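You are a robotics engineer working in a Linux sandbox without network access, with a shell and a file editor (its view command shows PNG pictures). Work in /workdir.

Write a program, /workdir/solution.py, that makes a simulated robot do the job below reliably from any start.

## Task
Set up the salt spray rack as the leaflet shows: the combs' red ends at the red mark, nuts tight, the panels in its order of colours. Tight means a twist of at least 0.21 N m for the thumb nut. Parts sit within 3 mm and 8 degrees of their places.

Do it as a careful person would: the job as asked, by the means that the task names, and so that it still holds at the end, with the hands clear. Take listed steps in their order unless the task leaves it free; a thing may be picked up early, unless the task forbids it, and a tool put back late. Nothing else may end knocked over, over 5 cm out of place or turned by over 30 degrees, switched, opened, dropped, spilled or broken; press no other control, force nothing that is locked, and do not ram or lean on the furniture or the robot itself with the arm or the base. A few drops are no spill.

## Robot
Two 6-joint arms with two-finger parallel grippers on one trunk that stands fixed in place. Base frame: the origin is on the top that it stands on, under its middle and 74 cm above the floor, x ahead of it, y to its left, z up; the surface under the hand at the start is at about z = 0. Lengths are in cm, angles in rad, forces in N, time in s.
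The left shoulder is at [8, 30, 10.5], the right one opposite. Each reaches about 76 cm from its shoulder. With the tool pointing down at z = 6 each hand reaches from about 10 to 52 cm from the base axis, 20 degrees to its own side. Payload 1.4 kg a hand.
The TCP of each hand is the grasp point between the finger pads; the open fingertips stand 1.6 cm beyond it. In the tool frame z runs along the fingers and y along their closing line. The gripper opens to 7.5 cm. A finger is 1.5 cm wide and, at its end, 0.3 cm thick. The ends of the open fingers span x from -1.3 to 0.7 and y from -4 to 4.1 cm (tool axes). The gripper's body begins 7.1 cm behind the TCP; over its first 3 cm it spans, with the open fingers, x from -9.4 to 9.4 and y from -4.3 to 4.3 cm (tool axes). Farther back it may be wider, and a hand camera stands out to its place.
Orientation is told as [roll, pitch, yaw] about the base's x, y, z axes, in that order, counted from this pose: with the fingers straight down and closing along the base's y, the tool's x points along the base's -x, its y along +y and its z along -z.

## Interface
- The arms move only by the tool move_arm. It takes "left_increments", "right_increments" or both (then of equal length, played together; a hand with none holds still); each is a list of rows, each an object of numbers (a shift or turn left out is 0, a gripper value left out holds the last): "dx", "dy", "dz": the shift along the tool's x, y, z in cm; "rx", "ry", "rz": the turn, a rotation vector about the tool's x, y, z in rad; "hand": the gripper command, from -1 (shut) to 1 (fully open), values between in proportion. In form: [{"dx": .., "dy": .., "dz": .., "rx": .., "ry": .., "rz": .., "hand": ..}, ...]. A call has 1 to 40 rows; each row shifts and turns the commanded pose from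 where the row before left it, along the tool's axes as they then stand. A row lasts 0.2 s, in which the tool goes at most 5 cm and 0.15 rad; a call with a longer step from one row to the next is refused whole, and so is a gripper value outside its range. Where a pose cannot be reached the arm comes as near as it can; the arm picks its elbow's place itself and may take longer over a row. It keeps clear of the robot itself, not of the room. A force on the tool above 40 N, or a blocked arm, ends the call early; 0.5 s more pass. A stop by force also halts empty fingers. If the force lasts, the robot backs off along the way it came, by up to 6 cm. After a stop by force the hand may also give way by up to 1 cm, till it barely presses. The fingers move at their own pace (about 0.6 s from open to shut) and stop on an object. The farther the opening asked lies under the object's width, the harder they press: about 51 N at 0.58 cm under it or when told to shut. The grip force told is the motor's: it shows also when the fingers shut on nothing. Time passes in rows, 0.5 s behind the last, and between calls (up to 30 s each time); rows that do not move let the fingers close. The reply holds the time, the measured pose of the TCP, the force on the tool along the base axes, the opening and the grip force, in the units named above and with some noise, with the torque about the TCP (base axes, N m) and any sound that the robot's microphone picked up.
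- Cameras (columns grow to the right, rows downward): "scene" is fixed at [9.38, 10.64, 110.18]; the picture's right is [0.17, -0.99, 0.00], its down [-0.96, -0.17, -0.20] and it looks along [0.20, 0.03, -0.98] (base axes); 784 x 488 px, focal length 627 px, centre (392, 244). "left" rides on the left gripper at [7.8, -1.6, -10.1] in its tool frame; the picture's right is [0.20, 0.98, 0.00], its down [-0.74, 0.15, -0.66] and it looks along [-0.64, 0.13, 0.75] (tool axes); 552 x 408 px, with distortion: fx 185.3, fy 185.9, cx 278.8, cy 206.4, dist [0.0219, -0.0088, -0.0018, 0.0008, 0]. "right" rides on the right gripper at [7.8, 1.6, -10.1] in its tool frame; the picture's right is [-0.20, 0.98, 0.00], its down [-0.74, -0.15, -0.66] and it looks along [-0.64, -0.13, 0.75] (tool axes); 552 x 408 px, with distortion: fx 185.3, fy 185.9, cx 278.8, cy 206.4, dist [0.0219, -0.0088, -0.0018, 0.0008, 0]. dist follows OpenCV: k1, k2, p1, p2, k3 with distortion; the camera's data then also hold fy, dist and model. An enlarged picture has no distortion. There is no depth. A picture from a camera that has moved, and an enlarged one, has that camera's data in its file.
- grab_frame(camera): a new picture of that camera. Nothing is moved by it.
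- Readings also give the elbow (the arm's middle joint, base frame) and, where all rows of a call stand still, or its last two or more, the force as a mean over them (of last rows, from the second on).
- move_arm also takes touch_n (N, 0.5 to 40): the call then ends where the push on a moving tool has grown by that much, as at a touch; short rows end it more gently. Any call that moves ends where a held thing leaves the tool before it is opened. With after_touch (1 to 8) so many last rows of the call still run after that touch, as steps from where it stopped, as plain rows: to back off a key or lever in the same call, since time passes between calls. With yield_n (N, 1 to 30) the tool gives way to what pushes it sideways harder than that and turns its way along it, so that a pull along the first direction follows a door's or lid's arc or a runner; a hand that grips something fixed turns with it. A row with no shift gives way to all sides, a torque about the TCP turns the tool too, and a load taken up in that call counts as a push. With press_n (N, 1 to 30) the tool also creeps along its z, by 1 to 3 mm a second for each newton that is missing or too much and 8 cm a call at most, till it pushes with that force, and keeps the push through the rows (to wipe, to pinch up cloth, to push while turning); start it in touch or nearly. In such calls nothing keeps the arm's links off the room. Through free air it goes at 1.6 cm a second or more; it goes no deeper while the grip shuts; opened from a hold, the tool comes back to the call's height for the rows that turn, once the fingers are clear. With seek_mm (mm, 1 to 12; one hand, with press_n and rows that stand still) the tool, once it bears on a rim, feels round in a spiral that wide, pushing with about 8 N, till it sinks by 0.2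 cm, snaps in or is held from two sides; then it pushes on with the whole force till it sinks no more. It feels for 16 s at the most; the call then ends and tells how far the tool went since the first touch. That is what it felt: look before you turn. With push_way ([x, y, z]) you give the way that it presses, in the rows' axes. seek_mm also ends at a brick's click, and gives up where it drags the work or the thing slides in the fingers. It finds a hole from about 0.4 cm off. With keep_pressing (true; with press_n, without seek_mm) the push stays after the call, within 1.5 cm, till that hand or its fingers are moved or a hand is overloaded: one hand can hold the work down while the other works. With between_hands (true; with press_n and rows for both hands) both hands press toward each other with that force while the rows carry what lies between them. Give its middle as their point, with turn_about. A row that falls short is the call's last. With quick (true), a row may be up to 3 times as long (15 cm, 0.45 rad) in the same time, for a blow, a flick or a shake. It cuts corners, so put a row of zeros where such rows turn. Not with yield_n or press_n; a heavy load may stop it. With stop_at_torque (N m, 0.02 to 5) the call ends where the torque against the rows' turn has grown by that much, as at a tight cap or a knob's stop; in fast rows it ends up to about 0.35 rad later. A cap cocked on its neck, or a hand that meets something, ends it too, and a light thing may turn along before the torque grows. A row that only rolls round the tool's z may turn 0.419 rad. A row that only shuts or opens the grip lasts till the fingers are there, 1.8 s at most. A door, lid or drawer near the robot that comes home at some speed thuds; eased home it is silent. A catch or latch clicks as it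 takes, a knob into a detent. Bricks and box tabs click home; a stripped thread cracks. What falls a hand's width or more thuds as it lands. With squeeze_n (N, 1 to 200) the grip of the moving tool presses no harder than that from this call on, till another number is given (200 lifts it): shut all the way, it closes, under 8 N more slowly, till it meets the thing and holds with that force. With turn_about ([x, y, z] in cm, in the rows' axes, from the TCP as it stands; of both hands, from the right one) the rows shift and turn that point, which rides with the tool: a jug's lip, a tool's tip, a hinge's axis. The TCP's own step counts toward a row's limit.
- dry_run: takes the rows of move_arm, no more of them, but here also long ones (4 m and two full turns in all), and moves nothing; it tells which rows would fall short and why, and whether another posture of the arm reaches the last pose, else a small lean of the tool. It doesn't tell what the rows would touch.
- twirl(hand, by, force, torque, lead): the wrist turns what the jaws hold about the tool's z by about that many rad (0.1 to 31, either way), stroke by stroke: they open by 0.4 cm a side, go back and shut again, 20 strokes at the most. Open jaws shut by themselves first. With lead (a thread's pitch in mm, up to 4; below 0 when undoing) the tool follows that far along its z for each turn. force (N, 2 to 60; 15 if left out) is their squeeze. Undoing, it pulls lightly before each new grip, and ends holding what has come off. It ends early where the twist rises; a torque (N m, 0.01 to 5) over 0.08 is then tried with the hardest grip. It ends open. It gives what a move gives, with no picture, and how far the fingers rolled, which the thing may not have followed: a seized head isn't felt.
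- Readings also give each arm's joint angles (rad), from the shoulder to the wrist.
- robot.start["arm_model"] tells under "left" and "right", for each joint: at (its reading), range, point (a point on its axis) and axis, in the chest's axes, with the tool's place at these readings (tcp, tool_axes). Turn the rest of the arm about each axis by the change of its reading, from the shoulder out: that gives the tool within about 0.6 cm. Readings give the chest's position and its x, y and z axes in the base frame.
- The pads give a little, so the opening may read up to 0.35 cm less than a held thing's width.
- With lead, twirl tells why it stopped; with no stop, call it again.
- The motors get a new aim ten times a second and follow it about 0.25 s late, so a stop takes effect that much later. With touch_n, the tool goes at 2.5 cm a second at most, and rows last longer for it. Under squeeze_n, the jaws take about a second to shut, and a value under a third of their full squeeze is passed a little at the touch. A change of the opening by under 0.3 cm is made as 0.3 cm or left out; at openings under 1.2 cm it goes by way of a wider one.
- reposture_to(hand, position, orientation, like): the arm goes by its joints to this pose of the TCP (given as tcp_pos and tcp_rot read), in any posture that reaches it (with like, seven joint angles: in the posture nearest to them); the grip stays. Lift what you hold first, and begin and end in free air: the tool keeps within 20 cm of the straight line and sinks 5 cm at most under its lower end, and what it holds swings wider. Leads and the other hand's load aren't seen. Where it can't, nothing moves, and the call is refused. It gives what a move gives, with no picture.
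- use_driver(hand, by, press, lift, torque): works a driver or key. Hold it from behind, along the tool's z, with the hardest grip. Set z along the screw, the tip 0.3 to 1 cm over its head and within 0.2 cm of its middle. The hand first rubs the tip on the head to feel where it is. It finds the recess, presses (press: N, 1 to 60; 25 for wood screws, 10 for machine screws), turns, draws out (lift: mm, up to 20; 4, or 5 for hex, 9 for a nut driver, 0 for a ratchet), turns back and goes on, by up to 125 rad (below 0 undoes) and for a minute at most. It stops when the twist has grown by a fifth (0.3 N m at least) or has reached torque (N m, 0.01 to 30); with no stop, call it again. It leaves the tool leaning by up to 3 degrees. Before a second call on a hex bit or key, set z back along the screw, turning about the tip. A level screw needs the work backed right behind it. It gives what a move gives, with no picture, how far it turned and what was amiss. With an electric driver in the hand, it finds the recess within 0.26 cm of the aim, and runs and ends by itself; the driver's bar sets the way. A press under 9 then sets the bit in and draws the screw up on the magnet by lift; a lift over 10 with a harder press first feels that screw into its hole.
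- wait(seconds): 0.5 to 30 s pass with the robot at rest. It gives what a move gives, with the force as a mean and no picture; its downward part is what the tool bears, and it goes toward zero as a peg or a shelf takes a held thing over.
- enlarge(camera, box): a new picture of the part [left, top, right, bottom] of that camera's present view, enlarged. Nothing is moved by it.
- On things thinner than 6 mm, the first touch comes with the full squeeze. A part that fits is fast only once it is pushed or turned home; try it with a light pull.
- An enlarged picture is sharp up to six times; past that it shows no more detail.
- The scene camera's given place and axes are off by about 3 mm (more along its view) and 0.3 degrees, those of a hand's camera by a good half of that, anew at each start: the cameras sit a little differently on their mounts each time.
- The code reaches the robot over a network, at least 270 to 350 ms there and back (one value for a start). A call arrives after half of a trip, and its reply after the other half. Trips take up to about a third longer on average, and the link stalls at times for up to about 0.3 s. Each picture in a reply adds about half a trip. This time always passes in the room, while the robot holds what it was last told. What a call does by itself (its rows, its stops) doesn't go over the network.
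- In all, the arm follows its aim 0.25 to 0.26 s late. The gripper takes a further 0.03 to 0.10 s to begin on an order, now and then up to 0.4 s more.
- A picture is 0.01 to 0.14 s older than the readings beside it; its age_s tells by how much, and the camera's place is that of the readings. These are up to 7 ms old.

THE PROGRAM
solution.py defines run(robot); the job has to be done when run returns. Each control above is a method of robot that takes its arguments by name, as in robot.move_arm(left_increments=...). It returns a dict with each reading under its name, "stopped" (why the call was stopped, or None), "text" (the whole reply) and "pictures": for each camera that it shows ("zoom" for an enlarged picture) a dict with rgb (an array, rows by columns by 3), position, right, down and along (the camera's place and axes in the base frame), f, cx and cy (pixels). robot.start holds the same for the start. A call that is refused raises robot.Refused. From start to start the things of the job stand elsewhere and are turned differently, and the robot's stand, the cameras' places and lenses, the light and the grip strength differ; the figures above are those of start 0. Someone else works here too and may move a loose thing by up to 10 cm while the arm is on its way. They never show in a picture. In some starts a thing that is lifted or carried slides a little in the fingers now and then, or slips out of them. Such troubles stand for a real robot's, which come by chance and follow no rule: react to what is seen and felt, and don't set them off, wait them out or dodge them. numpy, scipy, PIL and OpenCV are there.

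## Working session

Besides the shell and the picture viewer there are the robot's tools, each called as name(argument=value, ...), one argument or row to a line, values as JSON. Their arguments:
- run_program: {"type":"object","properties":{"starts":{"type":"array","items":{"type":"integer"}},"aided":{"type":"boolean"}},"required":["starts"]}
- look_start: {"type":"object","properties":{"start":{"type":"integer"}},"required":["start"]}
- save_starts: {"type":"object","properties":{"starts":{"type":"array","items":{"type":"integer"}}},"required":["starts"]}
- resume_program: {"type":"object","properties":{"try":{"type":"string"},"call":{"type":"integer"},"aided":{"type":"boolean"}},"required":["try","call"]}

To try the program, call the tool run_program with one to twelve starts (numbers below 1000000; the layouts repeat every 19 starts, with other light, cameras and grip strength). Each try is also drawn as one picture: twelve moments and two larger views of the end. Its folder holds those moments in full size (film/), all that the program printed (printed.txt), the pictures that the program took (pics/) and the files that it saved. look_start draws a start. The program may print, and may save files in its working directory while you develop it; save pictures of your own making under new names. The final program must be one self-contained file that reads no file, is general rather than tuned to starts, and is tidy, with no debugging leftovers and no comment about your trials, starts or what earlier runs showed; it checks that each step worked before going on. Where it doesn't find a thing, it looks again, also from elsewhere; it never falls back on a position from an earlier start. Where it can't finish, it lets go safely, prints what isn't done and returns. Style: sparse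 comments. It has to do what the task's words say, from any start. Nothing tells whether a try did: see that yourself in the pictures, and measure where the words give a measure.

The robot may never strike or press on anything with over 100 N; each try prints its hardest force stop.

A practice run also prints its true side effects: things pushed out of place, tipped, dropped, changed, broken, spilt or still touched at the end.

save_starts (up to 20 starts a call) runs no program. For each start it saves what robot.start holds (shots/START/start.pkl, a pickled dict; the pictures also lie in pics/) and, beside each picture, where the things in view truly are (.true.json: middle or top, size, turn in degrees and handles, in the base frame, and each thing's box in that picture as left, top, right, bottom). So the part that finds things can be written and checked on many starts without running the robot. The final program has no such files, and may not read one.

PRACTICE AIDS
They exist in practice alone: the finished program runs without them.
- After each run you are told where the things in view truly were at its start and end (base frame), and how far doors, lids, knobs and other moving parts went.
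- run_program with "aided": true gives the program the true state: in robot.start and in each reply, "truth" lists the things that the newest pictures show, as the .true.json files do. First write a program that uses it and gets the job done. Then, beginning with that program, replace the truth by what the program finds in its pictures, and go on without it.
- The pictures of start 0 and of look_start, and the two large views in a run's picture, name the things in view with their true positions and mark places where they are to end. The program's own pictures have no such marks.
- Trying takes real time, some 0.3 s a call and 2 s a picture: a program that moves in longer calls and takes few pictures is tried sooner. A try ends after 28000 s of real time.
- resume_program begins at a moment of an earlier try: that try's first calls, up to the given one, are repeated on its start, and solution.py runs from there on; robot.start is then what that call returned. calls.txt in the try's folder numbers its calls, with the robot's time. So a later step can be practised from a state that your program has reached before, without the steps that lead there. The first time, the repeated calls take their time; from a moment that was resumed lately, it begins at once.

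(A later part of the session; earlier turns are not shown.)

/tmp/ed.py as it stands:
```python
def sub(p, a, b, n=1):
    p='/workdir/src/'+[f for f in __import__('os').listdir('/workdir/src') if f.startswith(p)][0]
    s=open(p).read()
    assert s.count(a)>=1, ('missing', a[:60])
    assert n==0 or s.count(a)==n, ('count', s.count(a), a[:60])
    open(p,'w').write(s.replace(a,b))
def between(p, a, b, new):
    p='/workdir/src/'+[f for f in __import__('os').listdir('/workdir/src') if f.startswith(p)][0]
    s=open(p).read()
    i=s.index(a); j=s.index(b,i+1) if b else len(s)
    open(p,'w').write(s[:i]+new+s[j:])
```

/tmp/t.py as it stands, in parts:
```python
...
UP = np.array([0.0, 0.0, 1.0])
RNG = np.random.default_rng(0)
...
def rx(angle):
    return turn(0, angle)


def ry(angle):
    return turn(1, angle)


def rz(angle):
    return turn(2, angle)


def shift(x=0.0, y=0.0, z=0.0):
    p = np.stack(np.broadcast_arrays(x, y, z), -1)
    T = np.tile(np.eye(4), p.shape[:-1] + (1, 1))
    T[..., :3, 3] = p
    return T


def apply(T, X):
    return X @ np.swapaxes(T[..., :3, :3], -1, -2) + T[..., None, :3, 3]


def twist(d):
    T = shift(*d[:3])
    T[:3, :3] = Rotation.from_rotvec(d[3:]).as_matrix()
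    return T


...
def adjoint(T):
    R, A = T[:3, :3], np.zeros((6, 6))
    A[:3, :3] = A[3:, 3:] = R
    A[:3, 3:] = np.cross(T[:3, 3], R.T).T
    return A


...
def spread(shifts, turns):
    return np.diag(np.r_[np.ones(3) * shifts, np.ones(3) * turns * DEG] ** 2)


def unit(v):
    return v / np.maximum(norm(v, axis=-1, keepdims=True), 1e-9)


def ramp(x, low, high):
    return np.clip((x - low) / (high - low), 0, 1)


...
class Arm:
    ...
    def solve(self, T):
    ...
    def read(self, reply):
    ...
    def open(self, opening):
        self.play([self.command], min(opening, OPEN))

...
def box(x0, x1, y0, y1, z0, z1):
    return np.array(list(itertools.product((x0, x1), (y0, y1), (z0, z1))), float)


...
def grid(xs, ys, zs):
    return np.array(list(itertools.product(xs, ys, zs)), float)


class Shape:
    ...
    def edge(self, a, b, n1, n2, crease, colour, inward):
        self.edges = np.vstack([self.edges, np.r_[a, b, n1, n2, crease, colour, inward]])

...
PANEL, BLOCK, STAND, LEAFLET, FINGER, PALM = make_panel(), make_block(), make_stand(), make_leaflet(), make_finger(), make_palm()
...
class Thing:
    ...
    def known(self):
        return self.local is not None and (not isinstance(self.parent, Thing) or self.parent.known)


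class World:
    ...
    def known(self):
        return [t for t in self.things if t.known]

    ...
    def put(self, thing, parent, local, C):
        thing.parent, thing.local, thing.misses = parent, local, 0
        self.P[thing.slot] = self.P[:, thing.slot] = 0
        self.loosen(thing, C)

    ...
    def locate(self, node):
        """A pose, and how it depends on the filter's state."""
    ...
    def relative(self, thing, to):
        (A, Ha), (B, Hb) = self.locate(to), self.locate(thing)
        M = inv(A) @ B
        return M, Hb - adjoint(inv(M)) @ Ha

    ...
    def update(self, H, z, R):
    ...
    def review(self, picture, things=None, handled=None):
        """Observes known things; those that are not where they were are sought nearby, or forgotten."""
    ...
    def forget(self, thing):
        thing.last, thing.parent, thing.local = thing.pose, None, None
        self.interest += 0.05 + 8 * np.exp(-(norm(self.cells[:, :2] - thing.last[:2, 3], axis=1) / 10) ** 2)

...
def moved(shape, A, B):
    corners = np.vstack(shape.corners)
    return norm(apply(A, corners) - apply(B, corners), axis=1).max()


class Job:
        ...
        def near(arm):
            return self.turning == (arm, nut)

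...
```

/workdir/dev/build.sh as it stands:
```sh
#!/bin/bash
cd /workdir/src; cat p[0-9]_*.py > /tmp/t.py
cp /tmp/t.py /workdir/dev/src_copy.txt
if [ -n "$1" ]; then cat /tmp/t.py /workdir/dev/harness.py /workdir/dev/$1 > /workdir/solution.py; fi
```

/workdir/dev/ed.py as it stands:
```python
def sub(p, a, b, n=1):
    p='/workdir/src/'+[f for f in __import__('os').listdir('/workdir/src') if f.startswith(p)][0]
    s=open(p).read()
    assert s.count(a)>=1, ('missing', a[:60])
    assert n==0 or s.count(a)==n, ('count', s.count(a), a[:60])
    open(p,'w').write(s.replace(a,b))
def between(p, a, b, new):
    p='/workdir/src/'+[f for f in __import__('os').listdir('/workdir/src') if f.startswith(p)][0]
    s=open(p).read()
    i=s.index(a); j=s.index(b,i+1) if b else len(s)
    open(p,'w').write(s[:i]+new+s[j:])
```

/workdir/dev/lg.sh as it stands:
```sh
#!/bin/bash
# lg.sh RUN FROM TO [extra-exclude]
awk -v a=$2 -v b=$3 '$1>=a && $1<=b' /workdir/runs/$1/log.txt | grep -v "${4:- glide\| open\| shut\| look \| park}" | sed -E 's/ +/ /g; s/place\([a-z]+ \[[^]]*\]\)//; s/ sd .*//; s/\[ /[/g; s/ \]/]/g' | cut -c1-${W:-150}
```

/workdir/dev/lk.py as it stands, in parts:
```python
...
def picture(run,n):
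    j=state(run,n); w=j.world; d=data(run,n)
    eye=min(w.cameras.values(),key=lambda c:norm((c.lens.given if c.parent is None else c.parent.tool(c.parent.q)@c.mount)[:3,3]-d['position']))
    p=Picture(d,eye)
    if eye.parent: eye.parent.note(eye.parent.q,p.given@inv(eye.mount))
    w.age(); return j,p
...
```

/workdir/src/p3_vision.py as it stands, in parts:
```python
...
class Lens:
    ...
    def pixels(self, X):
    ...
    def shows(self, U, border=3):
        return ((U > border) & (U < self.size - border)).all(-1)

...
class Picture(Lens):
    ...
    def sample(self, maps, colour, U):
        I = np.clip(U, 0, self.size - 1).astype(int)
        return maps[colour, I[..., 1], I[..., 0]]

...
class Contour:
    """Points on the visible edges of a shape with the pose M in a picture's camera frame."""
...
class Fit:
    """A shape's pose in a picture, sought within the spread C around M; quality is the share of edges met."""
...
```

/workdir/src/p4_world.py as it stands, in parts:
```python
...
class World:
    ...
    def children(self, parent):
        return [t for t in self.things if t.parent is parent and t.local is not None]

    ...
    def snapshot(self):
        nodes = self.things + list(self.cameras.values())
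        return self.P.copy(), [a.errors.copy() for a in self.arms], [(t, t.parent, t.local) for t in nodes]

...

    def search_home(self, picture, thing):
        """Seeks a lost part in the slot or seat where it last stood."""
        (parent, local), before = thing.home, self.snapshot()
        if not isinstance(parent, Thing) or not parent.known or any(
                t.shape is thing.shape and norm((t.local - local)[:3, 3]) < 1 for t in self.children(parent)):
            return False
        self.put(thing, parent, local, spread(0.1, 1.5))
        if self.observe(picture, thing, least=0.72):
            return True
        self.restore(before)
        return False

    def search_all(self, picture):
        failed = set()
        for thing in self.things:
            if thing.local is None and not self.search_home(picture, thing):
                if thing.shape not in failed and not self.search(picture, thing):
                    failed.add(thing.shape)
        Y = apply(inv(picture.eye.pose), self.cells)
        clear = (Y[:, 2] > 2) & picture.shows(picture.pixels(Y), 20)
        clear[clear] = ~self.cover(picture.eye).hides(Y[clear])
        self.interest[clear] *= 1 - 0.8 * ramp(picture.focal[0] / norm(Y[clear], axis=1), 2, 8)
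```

```bash
cd /workdir/dev; W=110 ./lg.sh 047_start40 484 503 'XXX' | head -24; grep -n "pick\*\|insert\*\|set_down\*\|hand_over\*\|inspect\*\|^ *[0-9]* *[0-9]*s *\(insert\|pick\|hand_over\|set_down\).*TROUBLE" ../runs/047_start63/log.txt | sed -E 's/ +/ /g; s/place\(([a-zA-Z]+) [^)]*\).*/\1/' | cut -d: -f2- | awk '$1>950' | cut -c1-100 | head -40; sed -n '1,/^class Contour/p' ../src/p3_vision.py
```

```text
 484 866s shut 200 -> 2.65
 486 877s stroke 0.10 [0.00 3.77]
 491 889s look left zoom {base1:True comb7:True comb8:True nut10:True bar11:True}
 491 889s = watch True [0.37 0.02 -0.54] [1.05 0.03 0.]
 492 891s settle 0.97
 493 892s shut 200 -> 2.59
 495 895s STOPPED move_arm stopped in row 5 (left hand): the torque grew by the amount asked; the commanded po
 499 903s STOPPED move_arm stopped in row 23 (left hand): the held thing left the tool; the commanded pose is 
 499 903s twist_on TROUBLE the left arm was stopped: stopped in row 23 (left hand): the held thing left the to
 499 903s tighten TROUBLE the left arm was stopped: stopped in row 23 (left hand): the held thing left the too
 499 903s recover
 499 903s let_go left nut10
 500 904s open 2.90 -> 2.90
 501 905s resync left
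 503 908s glide left [30.71 16.54 9.41] [-34. 8. 12. -23. -1. -43.]
 503 908s tighten* nut10 
 967 1562s pick* funnel3 way(0.4 left f27 t18 o7.5)
 984 1592s insert* funnel3 base
1007 1623s pick* funnel4 way(0.4 left f27 t19 o7.5)
1022 1644s insert* funnel4 base
1044 1673s inspect*
1059 1701s pick* gold panel19 way(1.6 right f39 t0 o1.3)
1077 1731s pick TROUBLE the right arm would fall short
1078 1732s insert* gold panel19 base
1257 1915s insert TROUBLE the right arm would fall short
1258 1916s hand_over* gold panel19 [19.29 -2.84 33.5 ] way(0.0 left f295 t1 o2.2)
1284 1965s hand_over* gold panel19 [35.01 6.08 28.73] way(0.0 right f107 t0 o2.2)
1306 2000s insert* gold panel19 base
1458 2205s insert TROUBLE the gold panel does not go into its place
1459 2206s insert* gold panel19 base
1605 2408s insert TROUBLE the gold panel does not go into its place
1606 2408s insert* gold panel19 base
1740 2590s insert TROUBLE the gold panel does not go into its place
1741 2591s insert* gold panel19 base
1761 2616s insert TROUBLE the right arm would fall short
1762 2617s insert* gold panel19 base
1766 2619s insert TROUBLE out of reach of the right arm
1767 2622s hand_over* gold panel19 [46.43 18.1 21.35] way(0.0 left f293 t0 o2.2)
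1788 2660s hand_over* gold panel19 [36.98 3.53 23.16] way(0.0 right f37 t0 o2.2)
1811 2698s insert* gold panel19 base
1839 2739s inspect*
1855 2770s pick* green panel16 way(0.0 right f93 t1 o2.2)
1874 2798s insert* green panel16 base
1915 2852s inspect*

# ---------------------------------------------------------------- pictures

TABLE_TINT = np.array([-0.26, -0.01])


class Lens:
    def __init__(self, data):
        self.size = np.array(np.shape(data["rgb"])[1::-1])
        self.focal = np.array([data["f"], data.get("fy", data["f"])])
        self.centre = np.array([data["cx"], data["cy"]])
        self.distortion = data.get("dist")
        left, _, right = np.linalg.svd(np.c_[data["right"], data["down"], data["along"]])
        self.given = shift(*data["position"])
        self.given[:3, :3] = left @ right

    def pixels(self, X):
        p = X[..., :2] / np.maximum(X[..., 2:], 0.5)
        if self.distortion is not None:
            k1, k2, p1, p2, _ = self.distortion
            x, y = p[..., 0], p[..., 1]
            r2 = np.minimum(x * x + y * y, 5)
            g = 1 + k1 * r2 + k2 * r2 * r2
            p = np.stack([x * g + 2 * p1 * x * y + p2 * (r2 + 2 * x * x),
                          y * g + p1 * (r2 + 2 * y * y) + 2 * p2 * x * y], -1)
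        return p * self.focal + self.centre

    def shows(self, U, border=3):
        return ((U > border) & (U < self.size - border)).all(-1)

    def may_show(self, X):
        U = self.pixels(X[X[:, 2] > 1])
        return len(U) > 0 and (U.max(0) > 0).all() and (U.min(0) < self.size).all()


class Picture(Lens):
    def __init__(self, data, eye):
        super().__init__(data)
        self.eye, self.rgb = eye, np.asarray(data["rgb"])
        L = np.log(cv2.GaussianBlur(self.rgb.astype(np.float32), (0, 0), 0.6) + 20)
        self.shades = np.dstack([L.mean(2), 1.3 * (L[..., 0] - L[..., 1]), L[..., 2] - L[..., 1]])
        self.sort_colours()

    def sort_colours(self):
        """Maps of how well each pixel fits each colour, with the table as white balance."""
        L = np.log(cv2.GaussianBlur(self.rgb.astype(np.float32), (0, 0), 0.8) + 10)
        u, v, light = L[..., 0] - L[..., 1], L[..., 2] - L[..., 1], L[..., 1]
        table = (u < -0.14) & (u > -0.45) & (v - u > 0.13) & (np.abs(v) < 0.15) & (light > 4.2)
        if table.mean() > 0.06:
            self.eye.cast = np.array([np.median(u[table]), np.median(v[table])]) - TABLE_TINT
        level = np.median(light[table]) if table.mean() > 0.02 else np.percentile(light, 60) + 0.25
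        u, v, light = u - self.eye.cast[0], v - self.eye.cast[1], light - level
        self.tints = np.dstack([u, v, light])
        table = ramp(u, -0.09, -0.19) * ramp(np.abs(v), 0.25, 0.12) * ramp(light, -1.3, -0.8)
        red = ramp(u, 0.15, 0.4) * ramp(v + 0.4 * u, -0.1, 0.08)
        blue = ramp(v, 0.16, 0.33) * ramp(u, 0.1, -0.1)
        yellow = ramp(v, -0.25, -0.5) * ramp(u, -0.27, -0.12) * ramp(u + 0.3 * v, 0.14, 0.02)
        orange = ramp(v + 0.4 * u, 0, -0.2) * ramp(u + 0.3 * v, 0.1, 0.25)
        green = ramp(u, -0.15, -0.3) * ramp(v, -0.15, -0.28)
        white = ramp(np.hypot(u + 0.03, v + 0.03), 0.24, 0.15) * ramp(light, -0.3, -0.05)
        paint = np.maximum.reduce([red, blue, yellow, green])
        self.maps = np.stack([0 * u, 1 - table, white, ramp(light, -0.55, -0.95), red, blue, yellow, orange, paint])
        self.maps = self.maps.astype(np.float32)

    def sample(self, maps, colour, U):
        I = np.clip(U, 0, self.size - 1).astype(int)
        return maps[colour, I[..., 1], I[..., 0]]

    def tint(self, X, cover):
        """The colour at some points and a 1, both weighted by the pixels that show them."""
        X = X[(X[:, 2] > 2) & self.shows(self.pixels(X))]
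        I = self.pixels(X[~cover.hides(X)]).astype(int)
        pixels = len(np.unique(I // 2, axis=0))
        return np.r_[np.median(self.tints[I[:, 1], I[:, 0]], 0), 1] * pixels if pixels > 4 else np.zeros(4)

    def steps(self, U, N, reach, coarse=1, colour=PLAIN):
        """Strength of a change of colour along each normal, at every half (coarse) pixel."""
        shades = cv2.GaussianBlur(self.shades, (0, 0), 0.5 * coarse) if coarse > 1 else self.shades
        s = np.arange(-reach - 1, reach + 1.01, 0.5) * coarse
        along, total = np.c_[N[:, 1], -N[:, 0]], 0
        for k in (-1.2, 0, 1.2):
            Q = (U[:, None] + s[:, None] * N[:, None] + k * along[:, None] - 0.5).astype(np.float32)
            total = total + cv2.remap(shades, Q[..., 0], Q[..., 1], cv2.INTER_LINEAR, borderMode=cv2.BORDER_REPLICATE) / 3
        change = total[:, 3:-1] - total[:, 1:-3]
        inward = np.reshape(np.select([colour == LIGHTER, colour == DARKER], [1, -1], 0), (-1, 1))
        return norm(change, axis=2) * np.where(inward * change[..., 0] < 0, 0.05, 1)


def pierced(X, eye, solids, margin):
    """Which of the points cannot be seen from the eye."""
    hit = np.zeros(len(X), bool)
    for S in solids:
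        a, b = X @ S[:, :3].T + S[:, 3] - margin, (eye - X) @ S[:, :3].T
        t = -a / np.where(np.abs(b) < 1e-9, 1e-9, b)
        enter, leave = np.where(b < -1e-9, t, 0).max(1), np.where(b >= -1e-9, t, 1).min(1)
        hit |= np.maximum(enter, 0) < np.minimum(leave, 1)
    return hit


def near_rays(X, centres, radii):
    t = np.clip(X @ centres.T / (X * X).sum(1)[:, None], 0, 1)
    return norm(t[..., None] * X[:, None] - centres, axis=2) < radii


class Cover:
    """What may hide a point from a camera: shapes and balls, in the camera's frame."""

    def __init__(self, shapes, balls):
        self.shapes, self.balls = shapes, balls
        bounds = [np.vstack(shape.corners) for shape, _, _ in shapes]
        self.centres = np.array([apply(M, (V.max(0) + V.min(0))[None] / 2)[0] for V, (_, M, _) in zip(bounds, shapes)])
        self.radii = np.array([norm(np.ptp(V, axis=0)) / 2 + 1 for V in bounds])

    def hides(self, X):
        hit = near_rays(X, self.balls[:, :3], self.balls[:, 3]).any(1)
        if self.shapes:
            for close, (shape, M, margin) in zip(near_rays(X, self.centres, self.radii).T, self.shapes):
                close = close & ~hit
                if close.any():
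                    back = inv(M)
                    hit[close] = pierced(apply(back, X[close]), back[:3, 3], shape.solids, margin)
        return hit


class Contour:
```

```bash
cd /workdir/dev; W=125 ./lg.sh 047_start63 1059 1125 ' open\| park\| look \|let_go\|check_hold\|resync\|settle\| glide' | head -32; echo; W=125 ./lg.sh 047_start63 1306 1370 ' open\| park\| look \|let_go\|check_hold\|resync\|settle\| glide' | head -32
```

```text
1059 1701s plan gold panel19 [2.23 way(1.5 right f103 t0 o1.3) [[0. 0. 0.]]]
1059 1701s deliver* [gold panel19] 
1059 1701s plan gold panel19 [2.22 way(1.6 right f39 t0 o1.3) [[0. 0. 0.]]]
1059 1701s pick* gold panel19 way(1.6 right f39 t0 o1.3)
1061 1706s travel left [23.31 30.56 24.1] [-0. -29. 9. -7. 0. 0.]
1061 1706s grasp gold panel19 way(1.6 right f39 t0 o1.3)
1064 1717s travel right [23.04 19.83 17.22] [81. 30. -24. -35. -17. 98.]
1076 1731s shut 200 -> 0.14
1077 1731s DRY right hand would fall short: row 3, 4 (row 3: the arm would meet the other arm; short by 0.5 cm and 0.0 rad; a
1077 1731s pick TROUBLE the right arm would fall short
1077 1731s recover
1078 1732s plan gold panel19 [0.75 way(0.0 right f39 t0 o0.0) [[0. 0. 0.]]]
1078 1732s insert* gold panel19  [0. 0. 0.]
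1078 1732s bring right gold panel19  [0. 0. 0.]
1080 1733s DRY right hand would fall short: row 3, 4, 5 (row 3: the arm would meet the other arm; short by 0.6 cm and 0.017 r
1082 1736s DRY right hand would fall short: row 3, 4, 5, 6, 7, 8, 9, 10, 11 (row 3: the arm would meet the other arm; short b
1084 1738s DRY right hand would fall short: row 3, 4, 5, 6, 7, 8, 9, 10 (row 3: the arm would meet the other arm; short by 0.
1087 1747s travel right [25.92 20.8 15.26] [78. 40. -37. -27. -17. 100.]
1089 1747s = watch True [0.51 -0.14 4.54] [-0.88 -1.55 0.11]
1091 1752s enter right gold panel19  .
1092 1752s = watch True [0.53 -0.12 3.02] [-0.59 -0.91 -0.13]
1098 1760s = watch True [-0.15 -0.27 2.78] [0.21 0.02 0.01]
1107 1770s = watch True [-0.12 -0.35 2.72] [-0.1 -0.02 -0.01]
1116 1779s = watch True [-0.06 -0.32 2.73] [-0.1 -0.06 -0.05]
1125 1789s touch 0.10 [-0.02 -0.21 2.65] [-0.01 -0.17 -0.04] aim [0. 0.] [0.1 -0.21]

1306 2000s travel left [23.81 30.41 24.54] [-0. -29. 9. -8. 0. 0.]
1306 2000s plan gold panel19 [1.71 way(0.0 right f107 t0 o0.0) [[0. 0. 0.]]]
1306 2000s insert* gold panel19  [0. 0. 0.]
1306 2000s bring right gold panel19  [0. 0. 0.]
1308 2007s travel right [24.67 20.26 16.88] [75. 41. -47. -16. -4. 102.]
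1310 2007s = watch True [0.85 -0.54 6.13] [-1.34 -1.07 -0.97]
1312 2012s enter right gold panel19  .
1313 2012s = watch True [-0.08 -0.28 3.07] [-0.39 0.32 -0.04]
1322 2025s = watch True [-0.29 -0.22 2.77] [0.03 0.43 0.14]
1331 2038s = watch True [0.15 -0.07 2.92] [-0.32 0.17 -0.08]
1337 2046s = watch True [-0.12 -0.17 2.83] [-0.39 0.58 0.15]
1343 2056s touch 0.09 [-0.07 -0.01 2.61] [0.45 0.36 0.1] aim [0. 0.] [-0.04 0.02]
1344 2056s = watch True [-0.13 -0.1 2.77] [0.35 0.47 0.18]
1344 2056s seen [-0.15 -0.13]
1350 2065s touch 0.05 [0.12 0.09 2.58] [0.28 0.15 -0.] aim [0.1 0.15] [0.14 0.16]
1351 2065s = watch True [0.08 0.08 2.77] [0.21 0.3 -0.04]
1351 2065s seen [0.06 0.05]
1361 2080s touch 0.05 [0.22 0.08 2.59] [0.08 0.22 0.03] aim [0.08 0.14] [0.27 0.08]
1362 2080s = watch True [0.14 0.01 2.77] [-0.04 0.47 0.08]
1362 2080s seen [0.12 -0.03]
1368 2090s touch 0.07 [0.06 0.04 2.61] [0.09 0.58 -0.13] aim [0.09 0.14] [0.08 0.09]
1369 2090s = watch True [0.03 0.02 2.78] [-0. 0.72 -0.18]
1369 2090s seen [0.01 -0.02]
```

```bash
cd /workdir/dev; sed -n '/^def make_panel/,/^def make_leaf/p;/^def make_block/,/^def make_/p' ../src/p2_shapes.py | head -64; grep -n "^def \|^[A-Z_, ]* = " ../src/p0_geom.py; sed -n '/^class Room/,/def route/p' ../src/p5_plan.py
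```

```text
def make_panel():
    s = Shape("panel", 6)
    s.solid(box(-0.1, 0.1, -3.5, 3.5, 0, 10), SOLID)
    s.anchor, s.colour, s.pitch = np.array([0, 0, 5.0]), SOLID, 8 * DEG
    s.spot(grid([0], (-3, -1, 1, 3), np.linspace(0.5, 9.5, 5)), SOLID, 1)
    s.spot(np.vstack([grid([0], (-4.3, 4.3), (1, 4, 6, 9)), grid([0], (-2, 2), (-0.8, 10.8))]), SOLID, -0.8)
    s.ball(grid([0], np.linspace(-3.25, 3.25, 8), np.linspace(0.25, 9.75, 11)), 0.3)
    s.rests = [shift(z=0.1) @ ry(np.pi / 2)]
    s.twins = [np.eye(4), rz(np.pi)]
    s.patches = [grid([0], np.linspace(-3, 3, 9), np.linspace(3.5, 9.4, 9))]
    return s


def make_block(filled=()):
def make_block(filled=()):
    s = Shape("block")
    s = Shape("block")
    s.solid(box(-11.5, 11.5, -2.5, 2.5, 0, 0.6), SOLID, above=0.1)
    s.solid(box(-11.5, 11.5, -2.5, 2.5, 0, 0.6), SOLID, above=0.1)
    for x in BLOCK_SLOTS:
    for x in BLOCK_SLOTS:
        s.solid(box(x - 0.93, x + 0.93, -2.5, 2.5, 0, 2.6), PLAIN, above=1)
        s.solid(box(x - 0.93, x + 0.93, -2.5, 2.5, 0, 2.6), PLAIN, above=1)
    s.anchor, s.colour, s.pitch = np.array([-10, 0, 2.0]), SOLID, 4 * DEG
    s.anchor, s.colour, s.pitch = np.array([-10, 0, 2.0]), SOLID, 4 * DEG
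    s.spot(grid(np.linspace(-11, 11, 8), (-1.8, 1.8), [0.8]), SOLID, 0.4 if filled else 1)
    s.spot(grid(np.linspace(-11, 11, 8), (-1.8, 1.8), [0.8]), SOLID, 0.4 if filled else 1)
    s.spot(np.vstack([grid(BLOCK_SLOTS, (-5, 5), [0.5]), grid((-13.5, 13.5), (-2, 2), [0.5])]), SOLID, -0.3 if filled else -0.8)
    s.spot(np.vstack([grid(BLOCK_SLOTS, (-5, 5), [0.5]), grid((-13.5, 13.5), (-2, 2), [0.5])]), SOLID, -0.3 if filled else -0.8)
    for x in filled:
    for x in filled:
        s.solid(box(x - 0.1, x + 0.1, -3.5, 3.5, 0.6, 10.6), SOLID)
        s.solid(box(x - 0.1, x + 0.1, -3.5, 3.5, 0.6, 10.6), SOLID)
        s.spot(grid([x], (-2.7, 0, 2.7), (6, 9.7)), PAINT, 0.5 / len(filled))
        s.spot(grid([x], (-2.7, 0, 2.7), (6, 9.7)), PAINT, 0.5 / len(filled))
        s.spot(grid([x], (-2.7, 0, 2.7), (6, 9.7)), SOLID, 0.4 / len(filled))
        s.spot(grid([x], (-2.7, 0, 2.7), (6, 9.7)), SOLID, 0.4 / len(filled))
        s.spot(grid([x], (-5, 5), [10]), SOLID, -0.25 / len(filled))
        s.spot(grid([x], (-5, 5), [10]), SOLID, -0.25 / len(filled))
    if len(filled) == len(BLOCK_SLOTS):
    if len(filled) == len(BLOCK_SLOTS):
        s.anchor, s.colour = np.array([-10, 0, 8.0]), PAINT
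        s.anchor, s.colour = np.array([-10, 0, 8.0]), PAINT
    return s
    return s




def make_stand():
def make_stand():
    s = Shape("stand")
    s.solid(box(-7, 7, -2.5, 2.5, 0, 0.8), SOLID)
    for x in (-4.5, 4.5):
        s.solid(lathe([(1.2, 0.8), (1.2, 4.8)], (x, 0), 20), PLAIN, above=1)
        s.outline(circle(0.92, 4.8, (x, 0), 20), DARK)
    s.anchor, s.colour, s.pitch = np.array([0, 0, 0.8]), SOLID, 8 * DEG
    s.spot(grid(np.linspace(-6.4, 6.4, 6), (-1.9, 1.9), [0.6]), SOLID, 0.75)
    s.spot(grid((-4.5, 4.5), [0], [4.8]), DARK, 0.25)
    s.spot(np.vstack([grid((-6, -2, 2, 6), (-3.9, 3.9), [0.4]), grid((-8.4, 8.4), (-1.5, 1.5), [0.4])]), SOLID, -0.8)
    return s


def make_leaflet():
15:DEG = np.pi / 180
16:UP = np.array([0.0, 0.0, 1.0])
17:RNG = np.random.default_rng(0)
34:def turn(axis, angle):
37:    T = np.tile(np.eye(4), np.shape(angle) + (1, 1))
42:def rx(angle):
46:def ry(angle):
50:def rz(angle):
54:def shift(x=0.0, y=0.0, z=0.0):
56:    T = np.tile(np.eye(4), p.shape[:-1] + (1, 1))
61:def apply(T, X):
65:def twist(d):
66:    T = shift(*d[:3])
71:def untwist(T):
75:def adjoint(T):
76:    R, A = T[:3, :3], np.zeros((6, 6))
82:def blend(A, B, t):
86:def spread(shifts, turns):
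90:def unit(v):
94:def ramp(x, low, high):
class Room:
    """Clearance of an arm and its load, with the other arm where it is or at the partner's joint angles."""

    def __init__(self, world, arm, without=None, partner=None):
        self.arm, self.wall = arm, world.table[1] + 8
        self.balls = arm_balls(arm.side, 0.0)
        if arm.held and arm.held is not without:
            B = arm.held.shape.balls
            self.balls = np.vstack([self.balls, np.c_[apply(arm.held.local, B[:, :3]), B[:, 3], np.full(len(B), 6)]])
        index = np.arange(len(self.balls))
        self.solids = []
        self.finger = np.select([index < len(FINGER.balls), index < 2 * len(FINGER.balls)], [1, -1], 0)
        self.add(FIXTURES, np.eye(4))
        if not world.surveyed:
            self.add(UNSEEN, np.eye(4), self.balls[:, 4] < 2)
        for thing in world.known():
            if thing is not without and thing is not arm.held:
                self.add(thing.shape, thing.pose)
        other = world.other(arm)
        column = np.c_[np.linspace(other.root - 7 * UP, other.root + 2 * UP, 3), np.full(3, 5.5)]
        B = world.balls(other, other.q if partner is None else partner)
        B[:, 3] += 2.0 * ((B[:, 4] < 6) | (not world.passing))
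        self.other = np.vstack([B[:, :4], column])

    def add(self, shape, pose, exempt=np.False_):
        for S, V in zip(shape.solids, shape.corners):
            V = apply(pose, V)
            self.solids.append((S @ inv(pose), V.min(0), V.max(0), exempt))

    def points(self, F, opening=None):
        X = np.empty((len(F), len(self.balls), 3))
        for link in np.unique(self.balls[:, 4]):
            on = self.balls[:, 4] == link
            X[:, on] = apply(F[:, int(link)], self.balls[on, :3])
        half = np.reshape(self.arm.width if opening is None else opening, (-1, 1)) / 2
        return X + self.finger[:, None] * (half * F[:, 6, :3, 1])[:, None]

    def gaps(self, X, r, cap):
        """The distance of each set of balls from the things in the room."""
        gap = np.minimum(self.wall - X[..., 1] - r, cap)
        low, high = X.min(0) - r[:, None] - cap, X.max(0) + r[:, None] + cap
        for planes, lo, hi, exempt in self.solids:
            near = np.flatnonzero(((high > lo) & (low < hi)).all(1) & ~exempt)
            if len(near):
                Y = X[:, near]
                out = np.maximum(lo - Y, Y - hi)
                outside = norm(np.maximum(out, 0), axis=2) + np.minimum(out.max(2), 0)
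                i, j = np.nonzero(outside - r[near] < cap)
                d = np.maximum((Y[i, j] @ planes[:, :3].T + planes[:, 3]).max(1), outside[i, j]) - r[near[j]]
                gap[i, near[j]] = np.minimum(gap[i, near[j]], d)
        return gap.min(1)

    def own_gap(self, Q, opening=None):
        """How far the hand is from where the robot, going by its readings, would stop it short of its own body."""
        F, hand = self.arm.frames(np.atleast_2d(Q)), self.balls[:, 4] == 6
        X, r = self.points(F, opening)[:, hand], self.balls[hand, 3] - 1.1 * (self.balls[hand, 3] == 2.5)
        out = np.abs(np.abs(X) - [6, 30, 0]) - [4.1, 10.8, 5.9]
        shoulder, upper = F[:, 1, None, :3, 3], (F[:, 2] - F[:, 1])[:, None, :3, 3]
        along = np.clip(((X - shoulder) * upper).sum(-1, keepdims=True) / 26.4 ** 2, 0, 1)
        gaps = (norm(np.maximum(out, 0), axis=-1) + np.minimum(out.max(-1), 0), norm(X - shoulder, axis=-1) - 5.15,
                norm(X - shoulder - along * upper, axis=-1) - 4.4)
        return (np.min(gaps, 0) - r).min(1)

    def clearance(self, Q, cap=4.0, opening=None):
        X, r = self.points(self.arm.true_frames(np.atleast_2d(Q)), opening), self.balls[:, 3]
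        height = X[..., 2] - r
        height += np.abs(self.finger) * np.interp(height, (0.05, 0.2, 1.2), (0, 0.7, 0))
        gap = np.minimum.reduce([height.min(1), self.gaps(X, r, cap), self.own_gap(Q, opening)])
        C, R = self.other[:, :3], self.other[:, 3]
        reach = r[:, None, None] + R[:, None] + cap
        close = ((X.max(0)[:, None] + reach > C) & (X.min(0)[:, None] - reach < C)).all(2)
        mine, theirs = close.any(1), close.any(0)
        if mine.any():
            gap = np.minimum(gap, between(X[:, mine], r[mine], C[theirs], R[theirs]))
        return gap

    def route(self, start, goal):
```

```bash
cd /workdir/dev; export OMP_NUM_THREADS=1 OPENBLAS_NUM_THREADS=1; cp -r ../src ../src_047; python - <<'E'
from ed import *
s=open('../src/p3_vision.py').read()
s+='''

class Tipping:
    """Poses of a panel that came down on an edge near a point and tipped over till it met something."""
    RIM = np.vstack([grid([0], (-3.5, 3.5), np.linspace(0.3, 9.7, 10)), grid([0], np.linspace(-3.1, 3.1, 7), (0, 10))])
    ALONG = np.repeat([[0, 0, 1], [0, 1, 0]], (20, 14), 0)

    def __init__(self, things, point):
        self.corner, self.top = point[:2] - 16, np.zeros((64, 64))
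        X = grid(*(c + 0.5 * np.arange(64) for c in self.corner), [0]).reshape(64, 64, 3)
        for S in [S @ inv(t.pose) for t in things if t.shape is not PANEL for S in t.shape.solids]:
            z = -(X @ S[:, :3].T + S[:, 3]) / np.where(np.abs(S[:, 2]) < 1e-6, -1e-6, S[:, 2])
            high, low = z[..., S[:, 2] >= 1e-6].min(2), z[..., S[:, 2] < 1e-6].max(2)
            self.top = np.maximum(self.top, high * (high > low))
        props = self.top > cv2.erode(self.top, np.ones((3, 3))) + 0.2
        props[::3, ::3] = True
        self.props = np.vstack([(X + self.top[..., None] * UP)[props & (self.top > 0)],
                                *(apply(t.pose, self.RIM) for t in things if t.shape is PANEL)]).astype(np.float32)

    def poses(self, x, y, yaw, start, on_side):
        """From the foot's place, the tilt that it starts with, and whether the foot is a long edge."""
        half, length = np.where(on_side > 0, 5, 3.5), np.where(on_side > 0, 7, 10)
        hinge = shift(x, y) @ rz(yaw)
        foot = hinge[:, None, :2, 3] + np.outer(half, np.linspace(-1, 1, 15))[..., None] * hinge[:, None, :2, 1]
        hinge[:, 2, 3] = self.top[tuple(np.clip(np.rint((foot - self.corner) * 2).astype(int), 0, 63).T)].max(0)
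        u, v, w = np.moveaxis(apply(inv(hinge).astype(np.float32), self.props), 2, 0)
        angle, radius = np.arctan2(u, w), np.hypot(u, w)
        met = (np.abs(v) < half[:, None] + 0.3) & (radius > 0.8) & (radius < length[:, None]) & (angle > start[:, None])
        tilt = np.minimum(np.where(met, angle, np.pi).min(1, initial=np.pi), np.arccos(-np.minimum(hinge[:, 2, 3] / length, 1)))
        T = hinge @ ry(tilt) @ shift(-0.1)
        return np.where(on_side[:, None, None] > 0, T @ shift(z=3.5) @ rx(np.pi / 2) @ shift(z=-5), T)

    def best(self, picture, camera, edges, panel):
        """The poses that go best with the panel's colour and with some maps of edges, by direction."""
        def scores(T):
            M = inv(camera) @ T
            U = picture.pixels(apply(M, self.RIM))
            D = picture.pixels(apply(M, self.RIM + 0.1 * self.ALONG)) - U
            way = np.rint(np.arctan2(D[..., 0], -D[..., 1]) * 8 / np.pi).astype(int) % 8
            outline = (picture.sample(blurred, way, U) * picture.shows(U)).mean(1)
            face = picture.sample(alike, 0, picture.pixels(apply(M, PANEL.patches[0][::4]))).mean(1)
            return (outline + 0.25 * face) * ramp(np.abs((unit(M[:, :3, 3] + 5 * M[:, :3, 2]) * M[:, :3, 0]).sum(1)), 0.1, 0.3)

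        count, last, tint = 9000, panel.last, panel.tints[0, :3] / max(panel.tints[0, 3], 1)
        alike = np.exp(-0.5 * (((picture.tints - tint) / [0.15, 0.15, 0.5]) ** 2).sum(2))[None]
        yaw = np.arctan2(-last[0, 1], last[1, 1]) + np.pi * RNG.integers(2, size=count)
        Z = np.c_[last[:2, 3] + RNG.normal(size=(count, 2)) * RNG.choice([2, 4.5], (count, 1)),
                  yaw + RNG.normal(size=count) * RNG.choice([0.1, 0.2, 1], count),
                  RNG.uniform(0, 0.8, count), RNG.uniform(size=count) < 0.15]
        for scale in (0.5, 0.35, 0.22, 0.15):
            size = int(min(scale * picture.focal[0] / norm((last - camera)[:3, 3]), 12)) * 2 + 1
            blurred = np.array([cv2.blur(cv2.dilate(e, np.ones((size, size))), (size, size)) for e in edges])
            T = np.vstack([self.poses(*part.T) for part in np.array_split(Z, 8)])
            score, corners, kept = scores(T), apply(T, box(0, 0, -3.5, 3.5, 0, 10)), []
            for _ in range(40):
                kept.append(score.argmax())
                score[norm(corners - corners[kept[-1]], axis=2).max(1) < 2.5 * scale] = 0
            Z = np.vstack([Z[kept], np.repeat(Z[kept], 50, 0) + RNG.normal(size=(2000, 5)) * scale * [1, 1, 0.15, 0.1, 0]])
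        return zip(scores(T[kept[:5]]), T[kept[:5]])
'''
open('../src/p3_vision.py','w').write(s)
sub('p4','''    def search_all(self, picture):''','''    def stray_edges(self, picture):
        """Maps, by direction, of the edges in a picture that no known thing explains."""
        gx, gy = (cv2.Sobel(picture.shades, -1, *order) / 8 for order in ((1, 0), (0, 1)))
        steps = np.array([norm(gx * np.cos(a) + gy * np.sin(a), axis=2) for a in np.arange(8) * np.pi / 8])
        steps = np.maximum(steps - 2.5 * np.roll(steps, 4, 0) - 0.008, 0)
        explained = np.zeros(steps.shape, np.uint8)
        for thing in self.known():
            c = Contour(picture, thing.shape, inv(picture.eye.pose) @ thing.pose, self.cover(picture.eye, [thing]))
            for k in (-1, 0, 1):
                way = np.rint(np.arctan2(c.N[:, 1], c.N[:, 0]) * 8 / np.pi + k).astype(int) % 8
                explained[way, c.U[:, 1].astype(int), c.U[:, 0].astype(int)] = 1
        explained = np.array([cv2.dilate(e, np.ones((5, 5))) for e in explained])
        return (steps / (steps + 0.02) * (1 - explained)).astype(np.float32)

    def search_tipped(self, picture, panel):
        """Seeks a fallen panel that leans on other things, or lies on them."""
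        camera, H = self.locate(picture.eye)
        middle = apply(inv(camera), panel.last[None, :3, 3])
        if not panel.home[0] or middle[0, 2] < 5 or norm(middle) > 0.16 * picture.focal[0] or not picture.shows(picture.pixels(middle))[0]:
            return False
        others, cover, fits = [t for t in self.known() if not isinstance(t.parent, Arm)], self.cover(picture.eye), []
        for score, pose in Tipping(others, panel.last[:3, 3]).best(picture, camera, self.stray_edges(picture), panel):
            A = adjoint(inv(pose) @ camera) @ H
            fit = Fit(picture, PANEL, inv(camera) @ pose, spread(0.3, 4) + A @ self.P @ A.T, cover)
            if fit.points > 40: DBG.append((score, fit.quality, fit.points / fit.contour.whole, fit.points, camera @ fit.M, picture.tint(apply(fit.M, PANEL.patches[0]), cover)))
            if fit.points > 40 and fit.points > 0.5 * fit.contour.whole and fit.quality > 0.7 and score > 0.3:
                fits.append((fit.quality + score, pose, fit))
        if fits:
            _, pose, fit = max(fits, key=lambda f: f[0])
            self.put(panel, None, pose, spread(0.4, 5))
            self.update(self.relative(panel, picture.eye)[1], fit.shifted, 2 * fit.noise + spread(0.1, 1))
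            panel.sightings = 1
        return bool(fits)

    def search_all(self, picture):''')
E
./build.sh; cat > y20.py <<'E'
from lk import *
import time
TT.DBG=[]
run=sys.argv[1]; idx=int(sys.argv[2]); truth=np.array(eval(sys.argv[3]))
for n in map(int,sys.argv[4:]):
    j,p=picture(run,n); w=j.world; t=w.things[idx]
    if t.known: w.forget(t)
    w.review(p); TT.DBG.clear(); t0=time.time(); r=w.search_tipped(p,t)
    print(n,p.eye.name,int(p.focal[0]),r,'%.1fs'%(time.time()-t0),' | '.join('%.2f q%.2f v%.2f n%d e%.1f'%(s,q,v,k,norm(apply(T,5*UP[None])[0]-truth)) for s,q,v,k,T,c in TT.DBG[:4]))
E
python y20.py 047_start49 18 "25.7,-26.8,7.8" 1185 1186 1191 1192 1196 1197 1201 1202 1206 1207 1211 1212 1216 1217 1221 1222 1226 1227 1236 1237 1241 1242 1246 1247 1251 1252 1253
```

```text
1185 right 185 False 0.8s 0.70 q0.53 v0.84 n126 e2.1 | 0.66 q0.50 v0.87 n130 e2.0 | 0.65 q0.55 v0.85 n128 e2.1 | 0.62 q0.56 v0.83 n124 e2.1
1186 scene 670 False 0.0s 
1191 right 185 True 0.8s 0.75 q0.91 v0.98 n129 e0.2 | 0.73 q0.93 v0.98 n129 e0.2 | 0.71 q0.95 v0.78 n105 e0.2 | 0.70 q0.92 v0.98 n128 e0.2
1192 right 268 True 0.8s 0.77 q0.70 v1.00 n223 e0.7 | 0.75 q0.69 v0.95 n206 e0.4 | 0.74 q0.71 v0.95 n206 e0.4 | 0.73 q0.69 v1.00 n224 e0.6
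1196 right 185 False 0.0s 
1197 right 298 False 0.0s 
1201 right 185 False 0.8s 0.71 q0.42 v0.61 n91 e2.0 | 0.69 q0.38 v0.61 n92 e1.9 | 0.67 q0.29 v0.59 n89 e1.7 | 0.67 q0.33 v0.55 n82 e1.8
1202 right 259 False 0.7s 0.71 q0.36 v0.65 n97 e2.0 | 0.68 q0.30 v0.61 n91 e1.9 | 0.67 q0.34 v0.59 n88 e2.1 | 0.66 q0.26 v0.61 n91 e2.5
1206 right 185 True 0.8s 0.75 q0.77 v0.67 n100 e3.2 | 0.73 q0.58 v0.91 n137 e1.4 | 0.72 q0.70 v0.80 n120 e2.1 | 0.71 q0.80 v0.71 n107 e2.6
1207 right 341 False 0.8s 0.75 q0.57 v0.62 n115 e3.2 | 0.75 q0.53 v0.61 n119 e2.4 | 0.74 q0.56 v0.64 n119 e2.9 | 0.73 q0.58 v0.68 n126 e2.8
1211 right 185 True 0.8s 0.67 q0.53 v0.48 n72 e2.3 | 0.66 q0.47 v0.61 n92 e1.8 | 0.62 q0.77 v0.66 n99 e3.0 | 0.61 q0.63 v0.80 n120 e2.1
1212 right 251 True 0.8s 0.66 q0.59 v0.53 n79 e2.3 | 0.63 q0.89 v0.92 n144 e0.4 | 0.61 q0.58 v0.62 n93 e2.1 | 0.60 q0.51 v0.56 n84 e2.0
1216 right 185 True 0.8s 0.73 q0.97 v0.45 n68 e0.2 | 0.72 q0.91 v0.51 n76 e0.3 | 0.67 q0.90 v0.42 n63 e0.3 | 0.67 q0.79 v0.52 n78 e2.1
1217 right 219 True 0.7s 0.73 q0.45 v0.29 n44 e1.0 | 0.73 q0.44 v0.32 n48 e1.0 | 0.66 q0.91 v0.50 n88 e0.3 | 0.65 q0.22 v0.77 n115 e1.2
1221 right 185 True 0.7s 0.60 q0.95 v1.00 n120 e0.1 | 0.60 q0.97 v1.00 n118 e0.1 | 0.60 q0.95 v1.00 n119 e0.1 | 0.58 q0.95 v1.00 n118 e0.1
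1222 right 209 True 0.7s 0.61 q0.96 v1.00 n142 e0.3 | 0.60 q0.95 v1.00 n144 e0.3 | 0.59 q0.97 v1.00 n144 e0.1 | 0.59 q0.97 v1.00 n143 e0.1
1226 right 185 True 0.8s 0.45 q0.86 v0.94 n141 e6.9 | 0.42 q0.86 v0.94 n141 e6.9 | 0.41 q0.42 v0.71 n106 e2.6 | 0.41 q0.38 v0.60 n84 e2.8
1227 right 313 False 0.7s 0.46 q0.56 v0.47 n71 e2.9 | 0.46 q0.37 v0.52 n78 e3.1 | 0.45 q0.44 v0.62 n93 e5.0
1236 right 185 True 0.8s 0.61 q0.73 v0.75 n113 e0.2 | 0.59 q0.75 v0.79 n118 e0.3 | 0.58 q0.73 v0.72 n108 e0.1 | 0.57 q0.73 v0.67 n101 e0.1
1237 right 265 True 0.8s 0.61 q0.71 v0.78 n139 e0.2 | 0.59 q0.80 v0.53 n93 e0.3 | 0.58 q0.67 v0.81 n145 e0.2 | 0.57 q0.49 v0.65 n99 e2.5
1241 right 185 True 0.7s 0.55 q0.80 v0.53 n79 e7.2
1242 right 316 True 0.7s 0.60 q0.64 v0.63 n127 e4.7 | 0.58 q0.55 v0.51 n93 e5.6 | 0.57 q0.55 v0.53 n92 e4.8 | 0.57 q0.59 v0.62 n116 e5.6
1246 right 185 False 0.7s 0.53 q0.32 v0.73 n110 e4.3 | 0.52 q0.36 v0.61 n92 e3.7
1247 right 333 True 0.7s 0.54 q0.10 v0.71 n168 e2.7 | 0.53 q0.28 v0.79 n165 e2.3 | 0.53 q0.89 v0.68 n105 e0.8 | 0.53 q0.71 v0.62 n59 e1.6
1251 right 185 False 0.0s 
1252 right 303 False 0.7s 0.61 q0.31 v0.60 n90 e7.6 | 0.59 q0.44 v0.75 n91 e2.8 | 0.58 q0.29 v0.31 n48 e7.9
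1253 scene 670 False 0.0s 
```

```bash
cd /workdir/dev; export OMP_NUM_THREADS=1 OPENBLAS_NUM_THREADS=1; python - <<'E'
from ed import *
s=open('../src/p3_vision.py').read()
s=s[:s.index('    def best(self, picture, camera, edges, panel):')]
s+='''    def best(self, views, last):
        """The few poses that go best with some views."""
        count, yaw = 9000, np.arctan2(-last[0, 1], last[1, 1])
        Z = np.c_[last[:2, 3] + RNG.normal(size=(count, 2)) * RNG.choice([2, 4.5], (count, 1)),
                  yaw + np.pi * RNG.integers(2, size=count) + RNG.normal(size=count) * RNG.choice([0.1, 0.2, 1], count),
                  RNG.uniform(0, 0.8, count), RNG.uniform(size=count) < 0.15]
        for scale in (0.5, 0.35, 0.22, 0.15):
            T = np.vstack([self.poses(*part.T) for part in np.array_split(Z, 8)])
            score, corners, kept = sum(view.scores(T, scale) for view in views), apply(T, PANEL.corners[0]), []
            for _ in range(40):
                kept.append(score.argmax())
                score[norm(corners - corners[kept[-1]], axis=2).max(1) < max(2.5 * scale, 0.7)] = 0
            Z = np.vstack([Z[kept], np.repeat(Z[kept], 50, 0) + RNG.normal(size=(2000, 5)) * scale * [1, 1, 0.15, 0.1, 0]])
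        return list(T[kept[:8]])


class View:
    """What a picture shows of a lost panel: its colour, and by direction the edges that nothing known explains."""

    def __init__(self, world, picture, panel):
        self.picture, self.back, self.cover = picture, inv(picture.eye.pose), world.cover(picture.eye)
        tint = panel.tints[0, :3] / max(panel.tints[0, 3], 1)
        self.alike = np.exp(-0.5 * (((picture.tints - tint) / [0.15, 0.15, 0.5]) ** 2).sum(2))[None]
        gx, gy = (cv2.Sobel(picture.shades, -1, *order) / 8 for order in ((1, 0), (0, 1)))
        steps = np.array([norm(gx * np.cos(a) + gy * np.sin(a), axis=2) for a in np.arange(8) * np.pi / 8])
        steps = np.maximum(steps - 2.5 * np.roll(steps, 4, 0) - 0.008, 0)
        explained = np.zeros(steps.shape, np.uint8)
        for thing in world.known():
            c = Contour(picture, thing.shape, self.back @ thing.pose, world.cover(picture.eye, [thing]))
            explained[(self.direction(c.N) + [[-1], [0], [1]]) % 8, c.U[:, 1].astype(int), c.U[:, 0].astype(int)] = 1
        self.edges = np.float32(steps / (steps + 0.02) * [1 - cv2.dilate(e, np.ones((5, 5))) for e in explained])

    @staticmethod
    def direction(N):
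        return np.rint(np.arctan2(N[..., 1], N[..., 0]) * 8 / np.pi).astype(int) % 8

    def scores(self, T, leeway):
        picture, M = self.picture, self.back @ T
        size = int(min(leeway * picture.focal[0] / norm(M[:, :3, 3].mean(0)), 12)) * 2 + 1
        edges = np.array([cv2.blur(cv2.dilate(e, np.ones((size, size))), (size, size)) for e in self.edges])
        U, V = (picture.pixels(apply(M, Tipping.RIM + k * Tipping.ALONG)) for k in (0, 0.1))
        outline = (picture.sample(edges, (self.direction(V - U) + 4) % 8, U) * picture.shows(U)).mean(1)
        face = picture.sample(self.alike, 0, picture.pixels(apply(M, PANEL.patches[0][::4]))).mean(1)
        return outline + 0.25 * face

    def fit(self, pose, C):
        return Fit(self.picture, PANEL, self.back @ pose, C, self.cover)
'''
open('../src/p3_vision.py','w').write(s)
between('p4','    def stray_edges(self, picture):','    def search_all(self, picture):','''    def search_tipped(self, views, panel):
        """Seeks a lost panel in several views: in its last slot, or leaning or lying anywhere near."""
        (parent, local), options = panel.home, []
        homes = [parent.pose @ local] if self.vacant(panel) else []
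        for pose in homes + Tipping([t for t in self.known() if t.shape is not LEAFLET], panel.last[:3, 3]).best(views, panel.last):
            for C in (spread(0.3, 4), spread(0.1, 1.5), spread(0.05, 0.5)):
                fits = [fit for view in views if (fit := view.fit(pose, C)).points > 30]
                weights = [inv(fit.noise + spread(0.05, 0.5)) * fit.quality ** 2 for fit in fits]
                pose = pose @ twist(np.linalg.solve(sum(weights, inv(C)), sum((W @ f.shifted for W, f in zip(weights, fits)), np.zeros(6))))
            met, points = sum(f.quality * f.points for f in fits), sum(f.points for f in fits)
            DBG.append((met / (points + 60), met / (points + 1), len(fits), sum(v.scores(pose[None], 0.15)[0] for v in views) / len(views), pose))
            if len(fits) > 1 and met > 0.62 * (points + 60):
                options.append((met / (points + 60), pose))
        if not options:
            return False
        pose = max(options, key=first)[1]
        if homes and moved(PANEL, pose, homes[0]) < 0.9:
            self.put(panel, parent, inv(parent.pose) @ pose, spread(0.1, 1.5))
        else:
            self.put(panel, None, pose, spread(0.2, 2))
        return True

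''')
between('p4','    def search_home(self, picture, thing):','        self.put(thing, parent, local, spread(0.1, 1.5))','''    def vacant(self, thing):
        """Whether the slot or seat where a part last stood is free."""
        parent, local = thing.home
        return isinstance(parent, Thing) and parent.known and not any(
            t.shape is thing.shape and norm((t.local - local)[:3, 3]) < 1 for t in self.children(parent))

    def search_home(self, picture, thing):
        if thing.shape is PANEL or not self.vacant(thing):
            return False
        (parent, local), before = thing.home, self.snapshot()
''')
E
sed -n '/def vacant/,/def search_tipped/p' ../src/p4_world.py; ./build.sh; cat > y20.py <<'E'
from lk import *
import time
TT.DBG=[]
run=sys.argv[1]; idx=int(sys.argv[2]); truth=np.array(eval(sys.argv[3])); V=[]
for n in map(int,sys.argv[4:]):
    j,p=picture(run,n); w=j.world; t=w.things[idx]
    if t.known: w.forget(t)
    w.review(p); V.append(View(w,p,t))
    if len(V)<3: continue
    TT.DBG.clear(); t0=time.time(); r=w.search_tipped(V[-3:],t)
    D=sorted(TT.DBG,key=lambda d:-d[0]); e=lambda T:norm(apply(T,5*UP[None])[0]-truth)
    print(n,r,'%.1fs'%(time.time()-t0),' | '.join('%.2f q%.2f v%d s%.2f e%.1f'%(s,q,v,k,e(T)) for s,q,v,k,T in D[:1]+[d for d in D if e(d[4])>1][:2]))
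E
python y20.py 047_start49 18 "25.7,-26.8,7.8" 1185 1191 1196 1201 1206 1211 1216 1221 1226 1236 1241 1246 1251
```

```text
    def vacant(self, thing):
        """Whether the slot or seat where a part last stood is free."""
        parent, local = thing.home
        return isinstance(parent, Thing) and parent.known and not any(
            t.shape is thing.shape and norm((t.local - local)[:3, 3]) < 1 for t in self.children(parent))

    def search_home(self, picture, thing):
        if thing.shape is PANEL or not self.vacant(thing):
            return False
        (parent, local), before = thing.home, self.snapshot()
        self.put(thing, parent, local, spread(0.1, 1.5))
        if self.observe(picture, thing, least=0.72):
            return True
        self.restore(before)
        return False

    def search_tipped(self, views, panel):
1196 True 2.8s 0.74 q0.89 v3 s0.65 e0.1 | 0.48 q0.58 v2 s0.34 e1.2 | 0.23 q0.29 v2 s0.26 e2.5
1201 True 2.4s 0.77 q0.95 v3 s0.56 e0.1 | 0.40 q0.55 v1 s0.43 e2.1 | 0.29 q0.39 v2 s0.29 e4.8
1206 True 2.3s 0.73 q0.89 v3 s0.57 e0.1 | 0.54 q0.76 v1 s0.38 e1.0 | 0.49 q0.69 v1 s0.36 e1.1
1211 True 2.6s 0.74 q0.86 v3 s0.70 e0.4 | 0.58 q0.71 v3 s0.56 e3.2 | 0.57 q0.68 v3 s0.61 e2.1
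1216 True 2.7s 0.73 q0.85 v3 s0.73 e0.1 | 0.63 q0.74 v3 s0.44 e5.1 | 0.50 q0.59 v3 s0.59 e2.0
1221 True 2.6s 0.80 q0.93 v3 s0.66 e0.3 | 0.10 q0.12 v3 s0.24 e1.5
1226 True 2.6s 0.78 q0.92 v3 s0.51 e0.1 | 0.59 q0.70 v3 s0.38 e3.8 | 0.17 q0.20 v3 s0.15 e2.0
1236 True 2.7s 0.72 q0.85 v3 s0.53 e0.1 | 0.19 q0.23 v3 s0.16 e2.6
1241 True 2.8s 0.73 q0.86 v3 s0.57 e0.1 | 0.57 q0.66 v3 s0.48 e1.1
1246 True 2.6s 0.72 q0.85 v3 s0.65 e0.1
1251 True 2.5s 0.76 q0.92 v3 s0.62 e0.1 | 0.53 q0.65 v3 s0.34 e1.7 | 0.49 q0.60 v3 s0.38 e1.9
```

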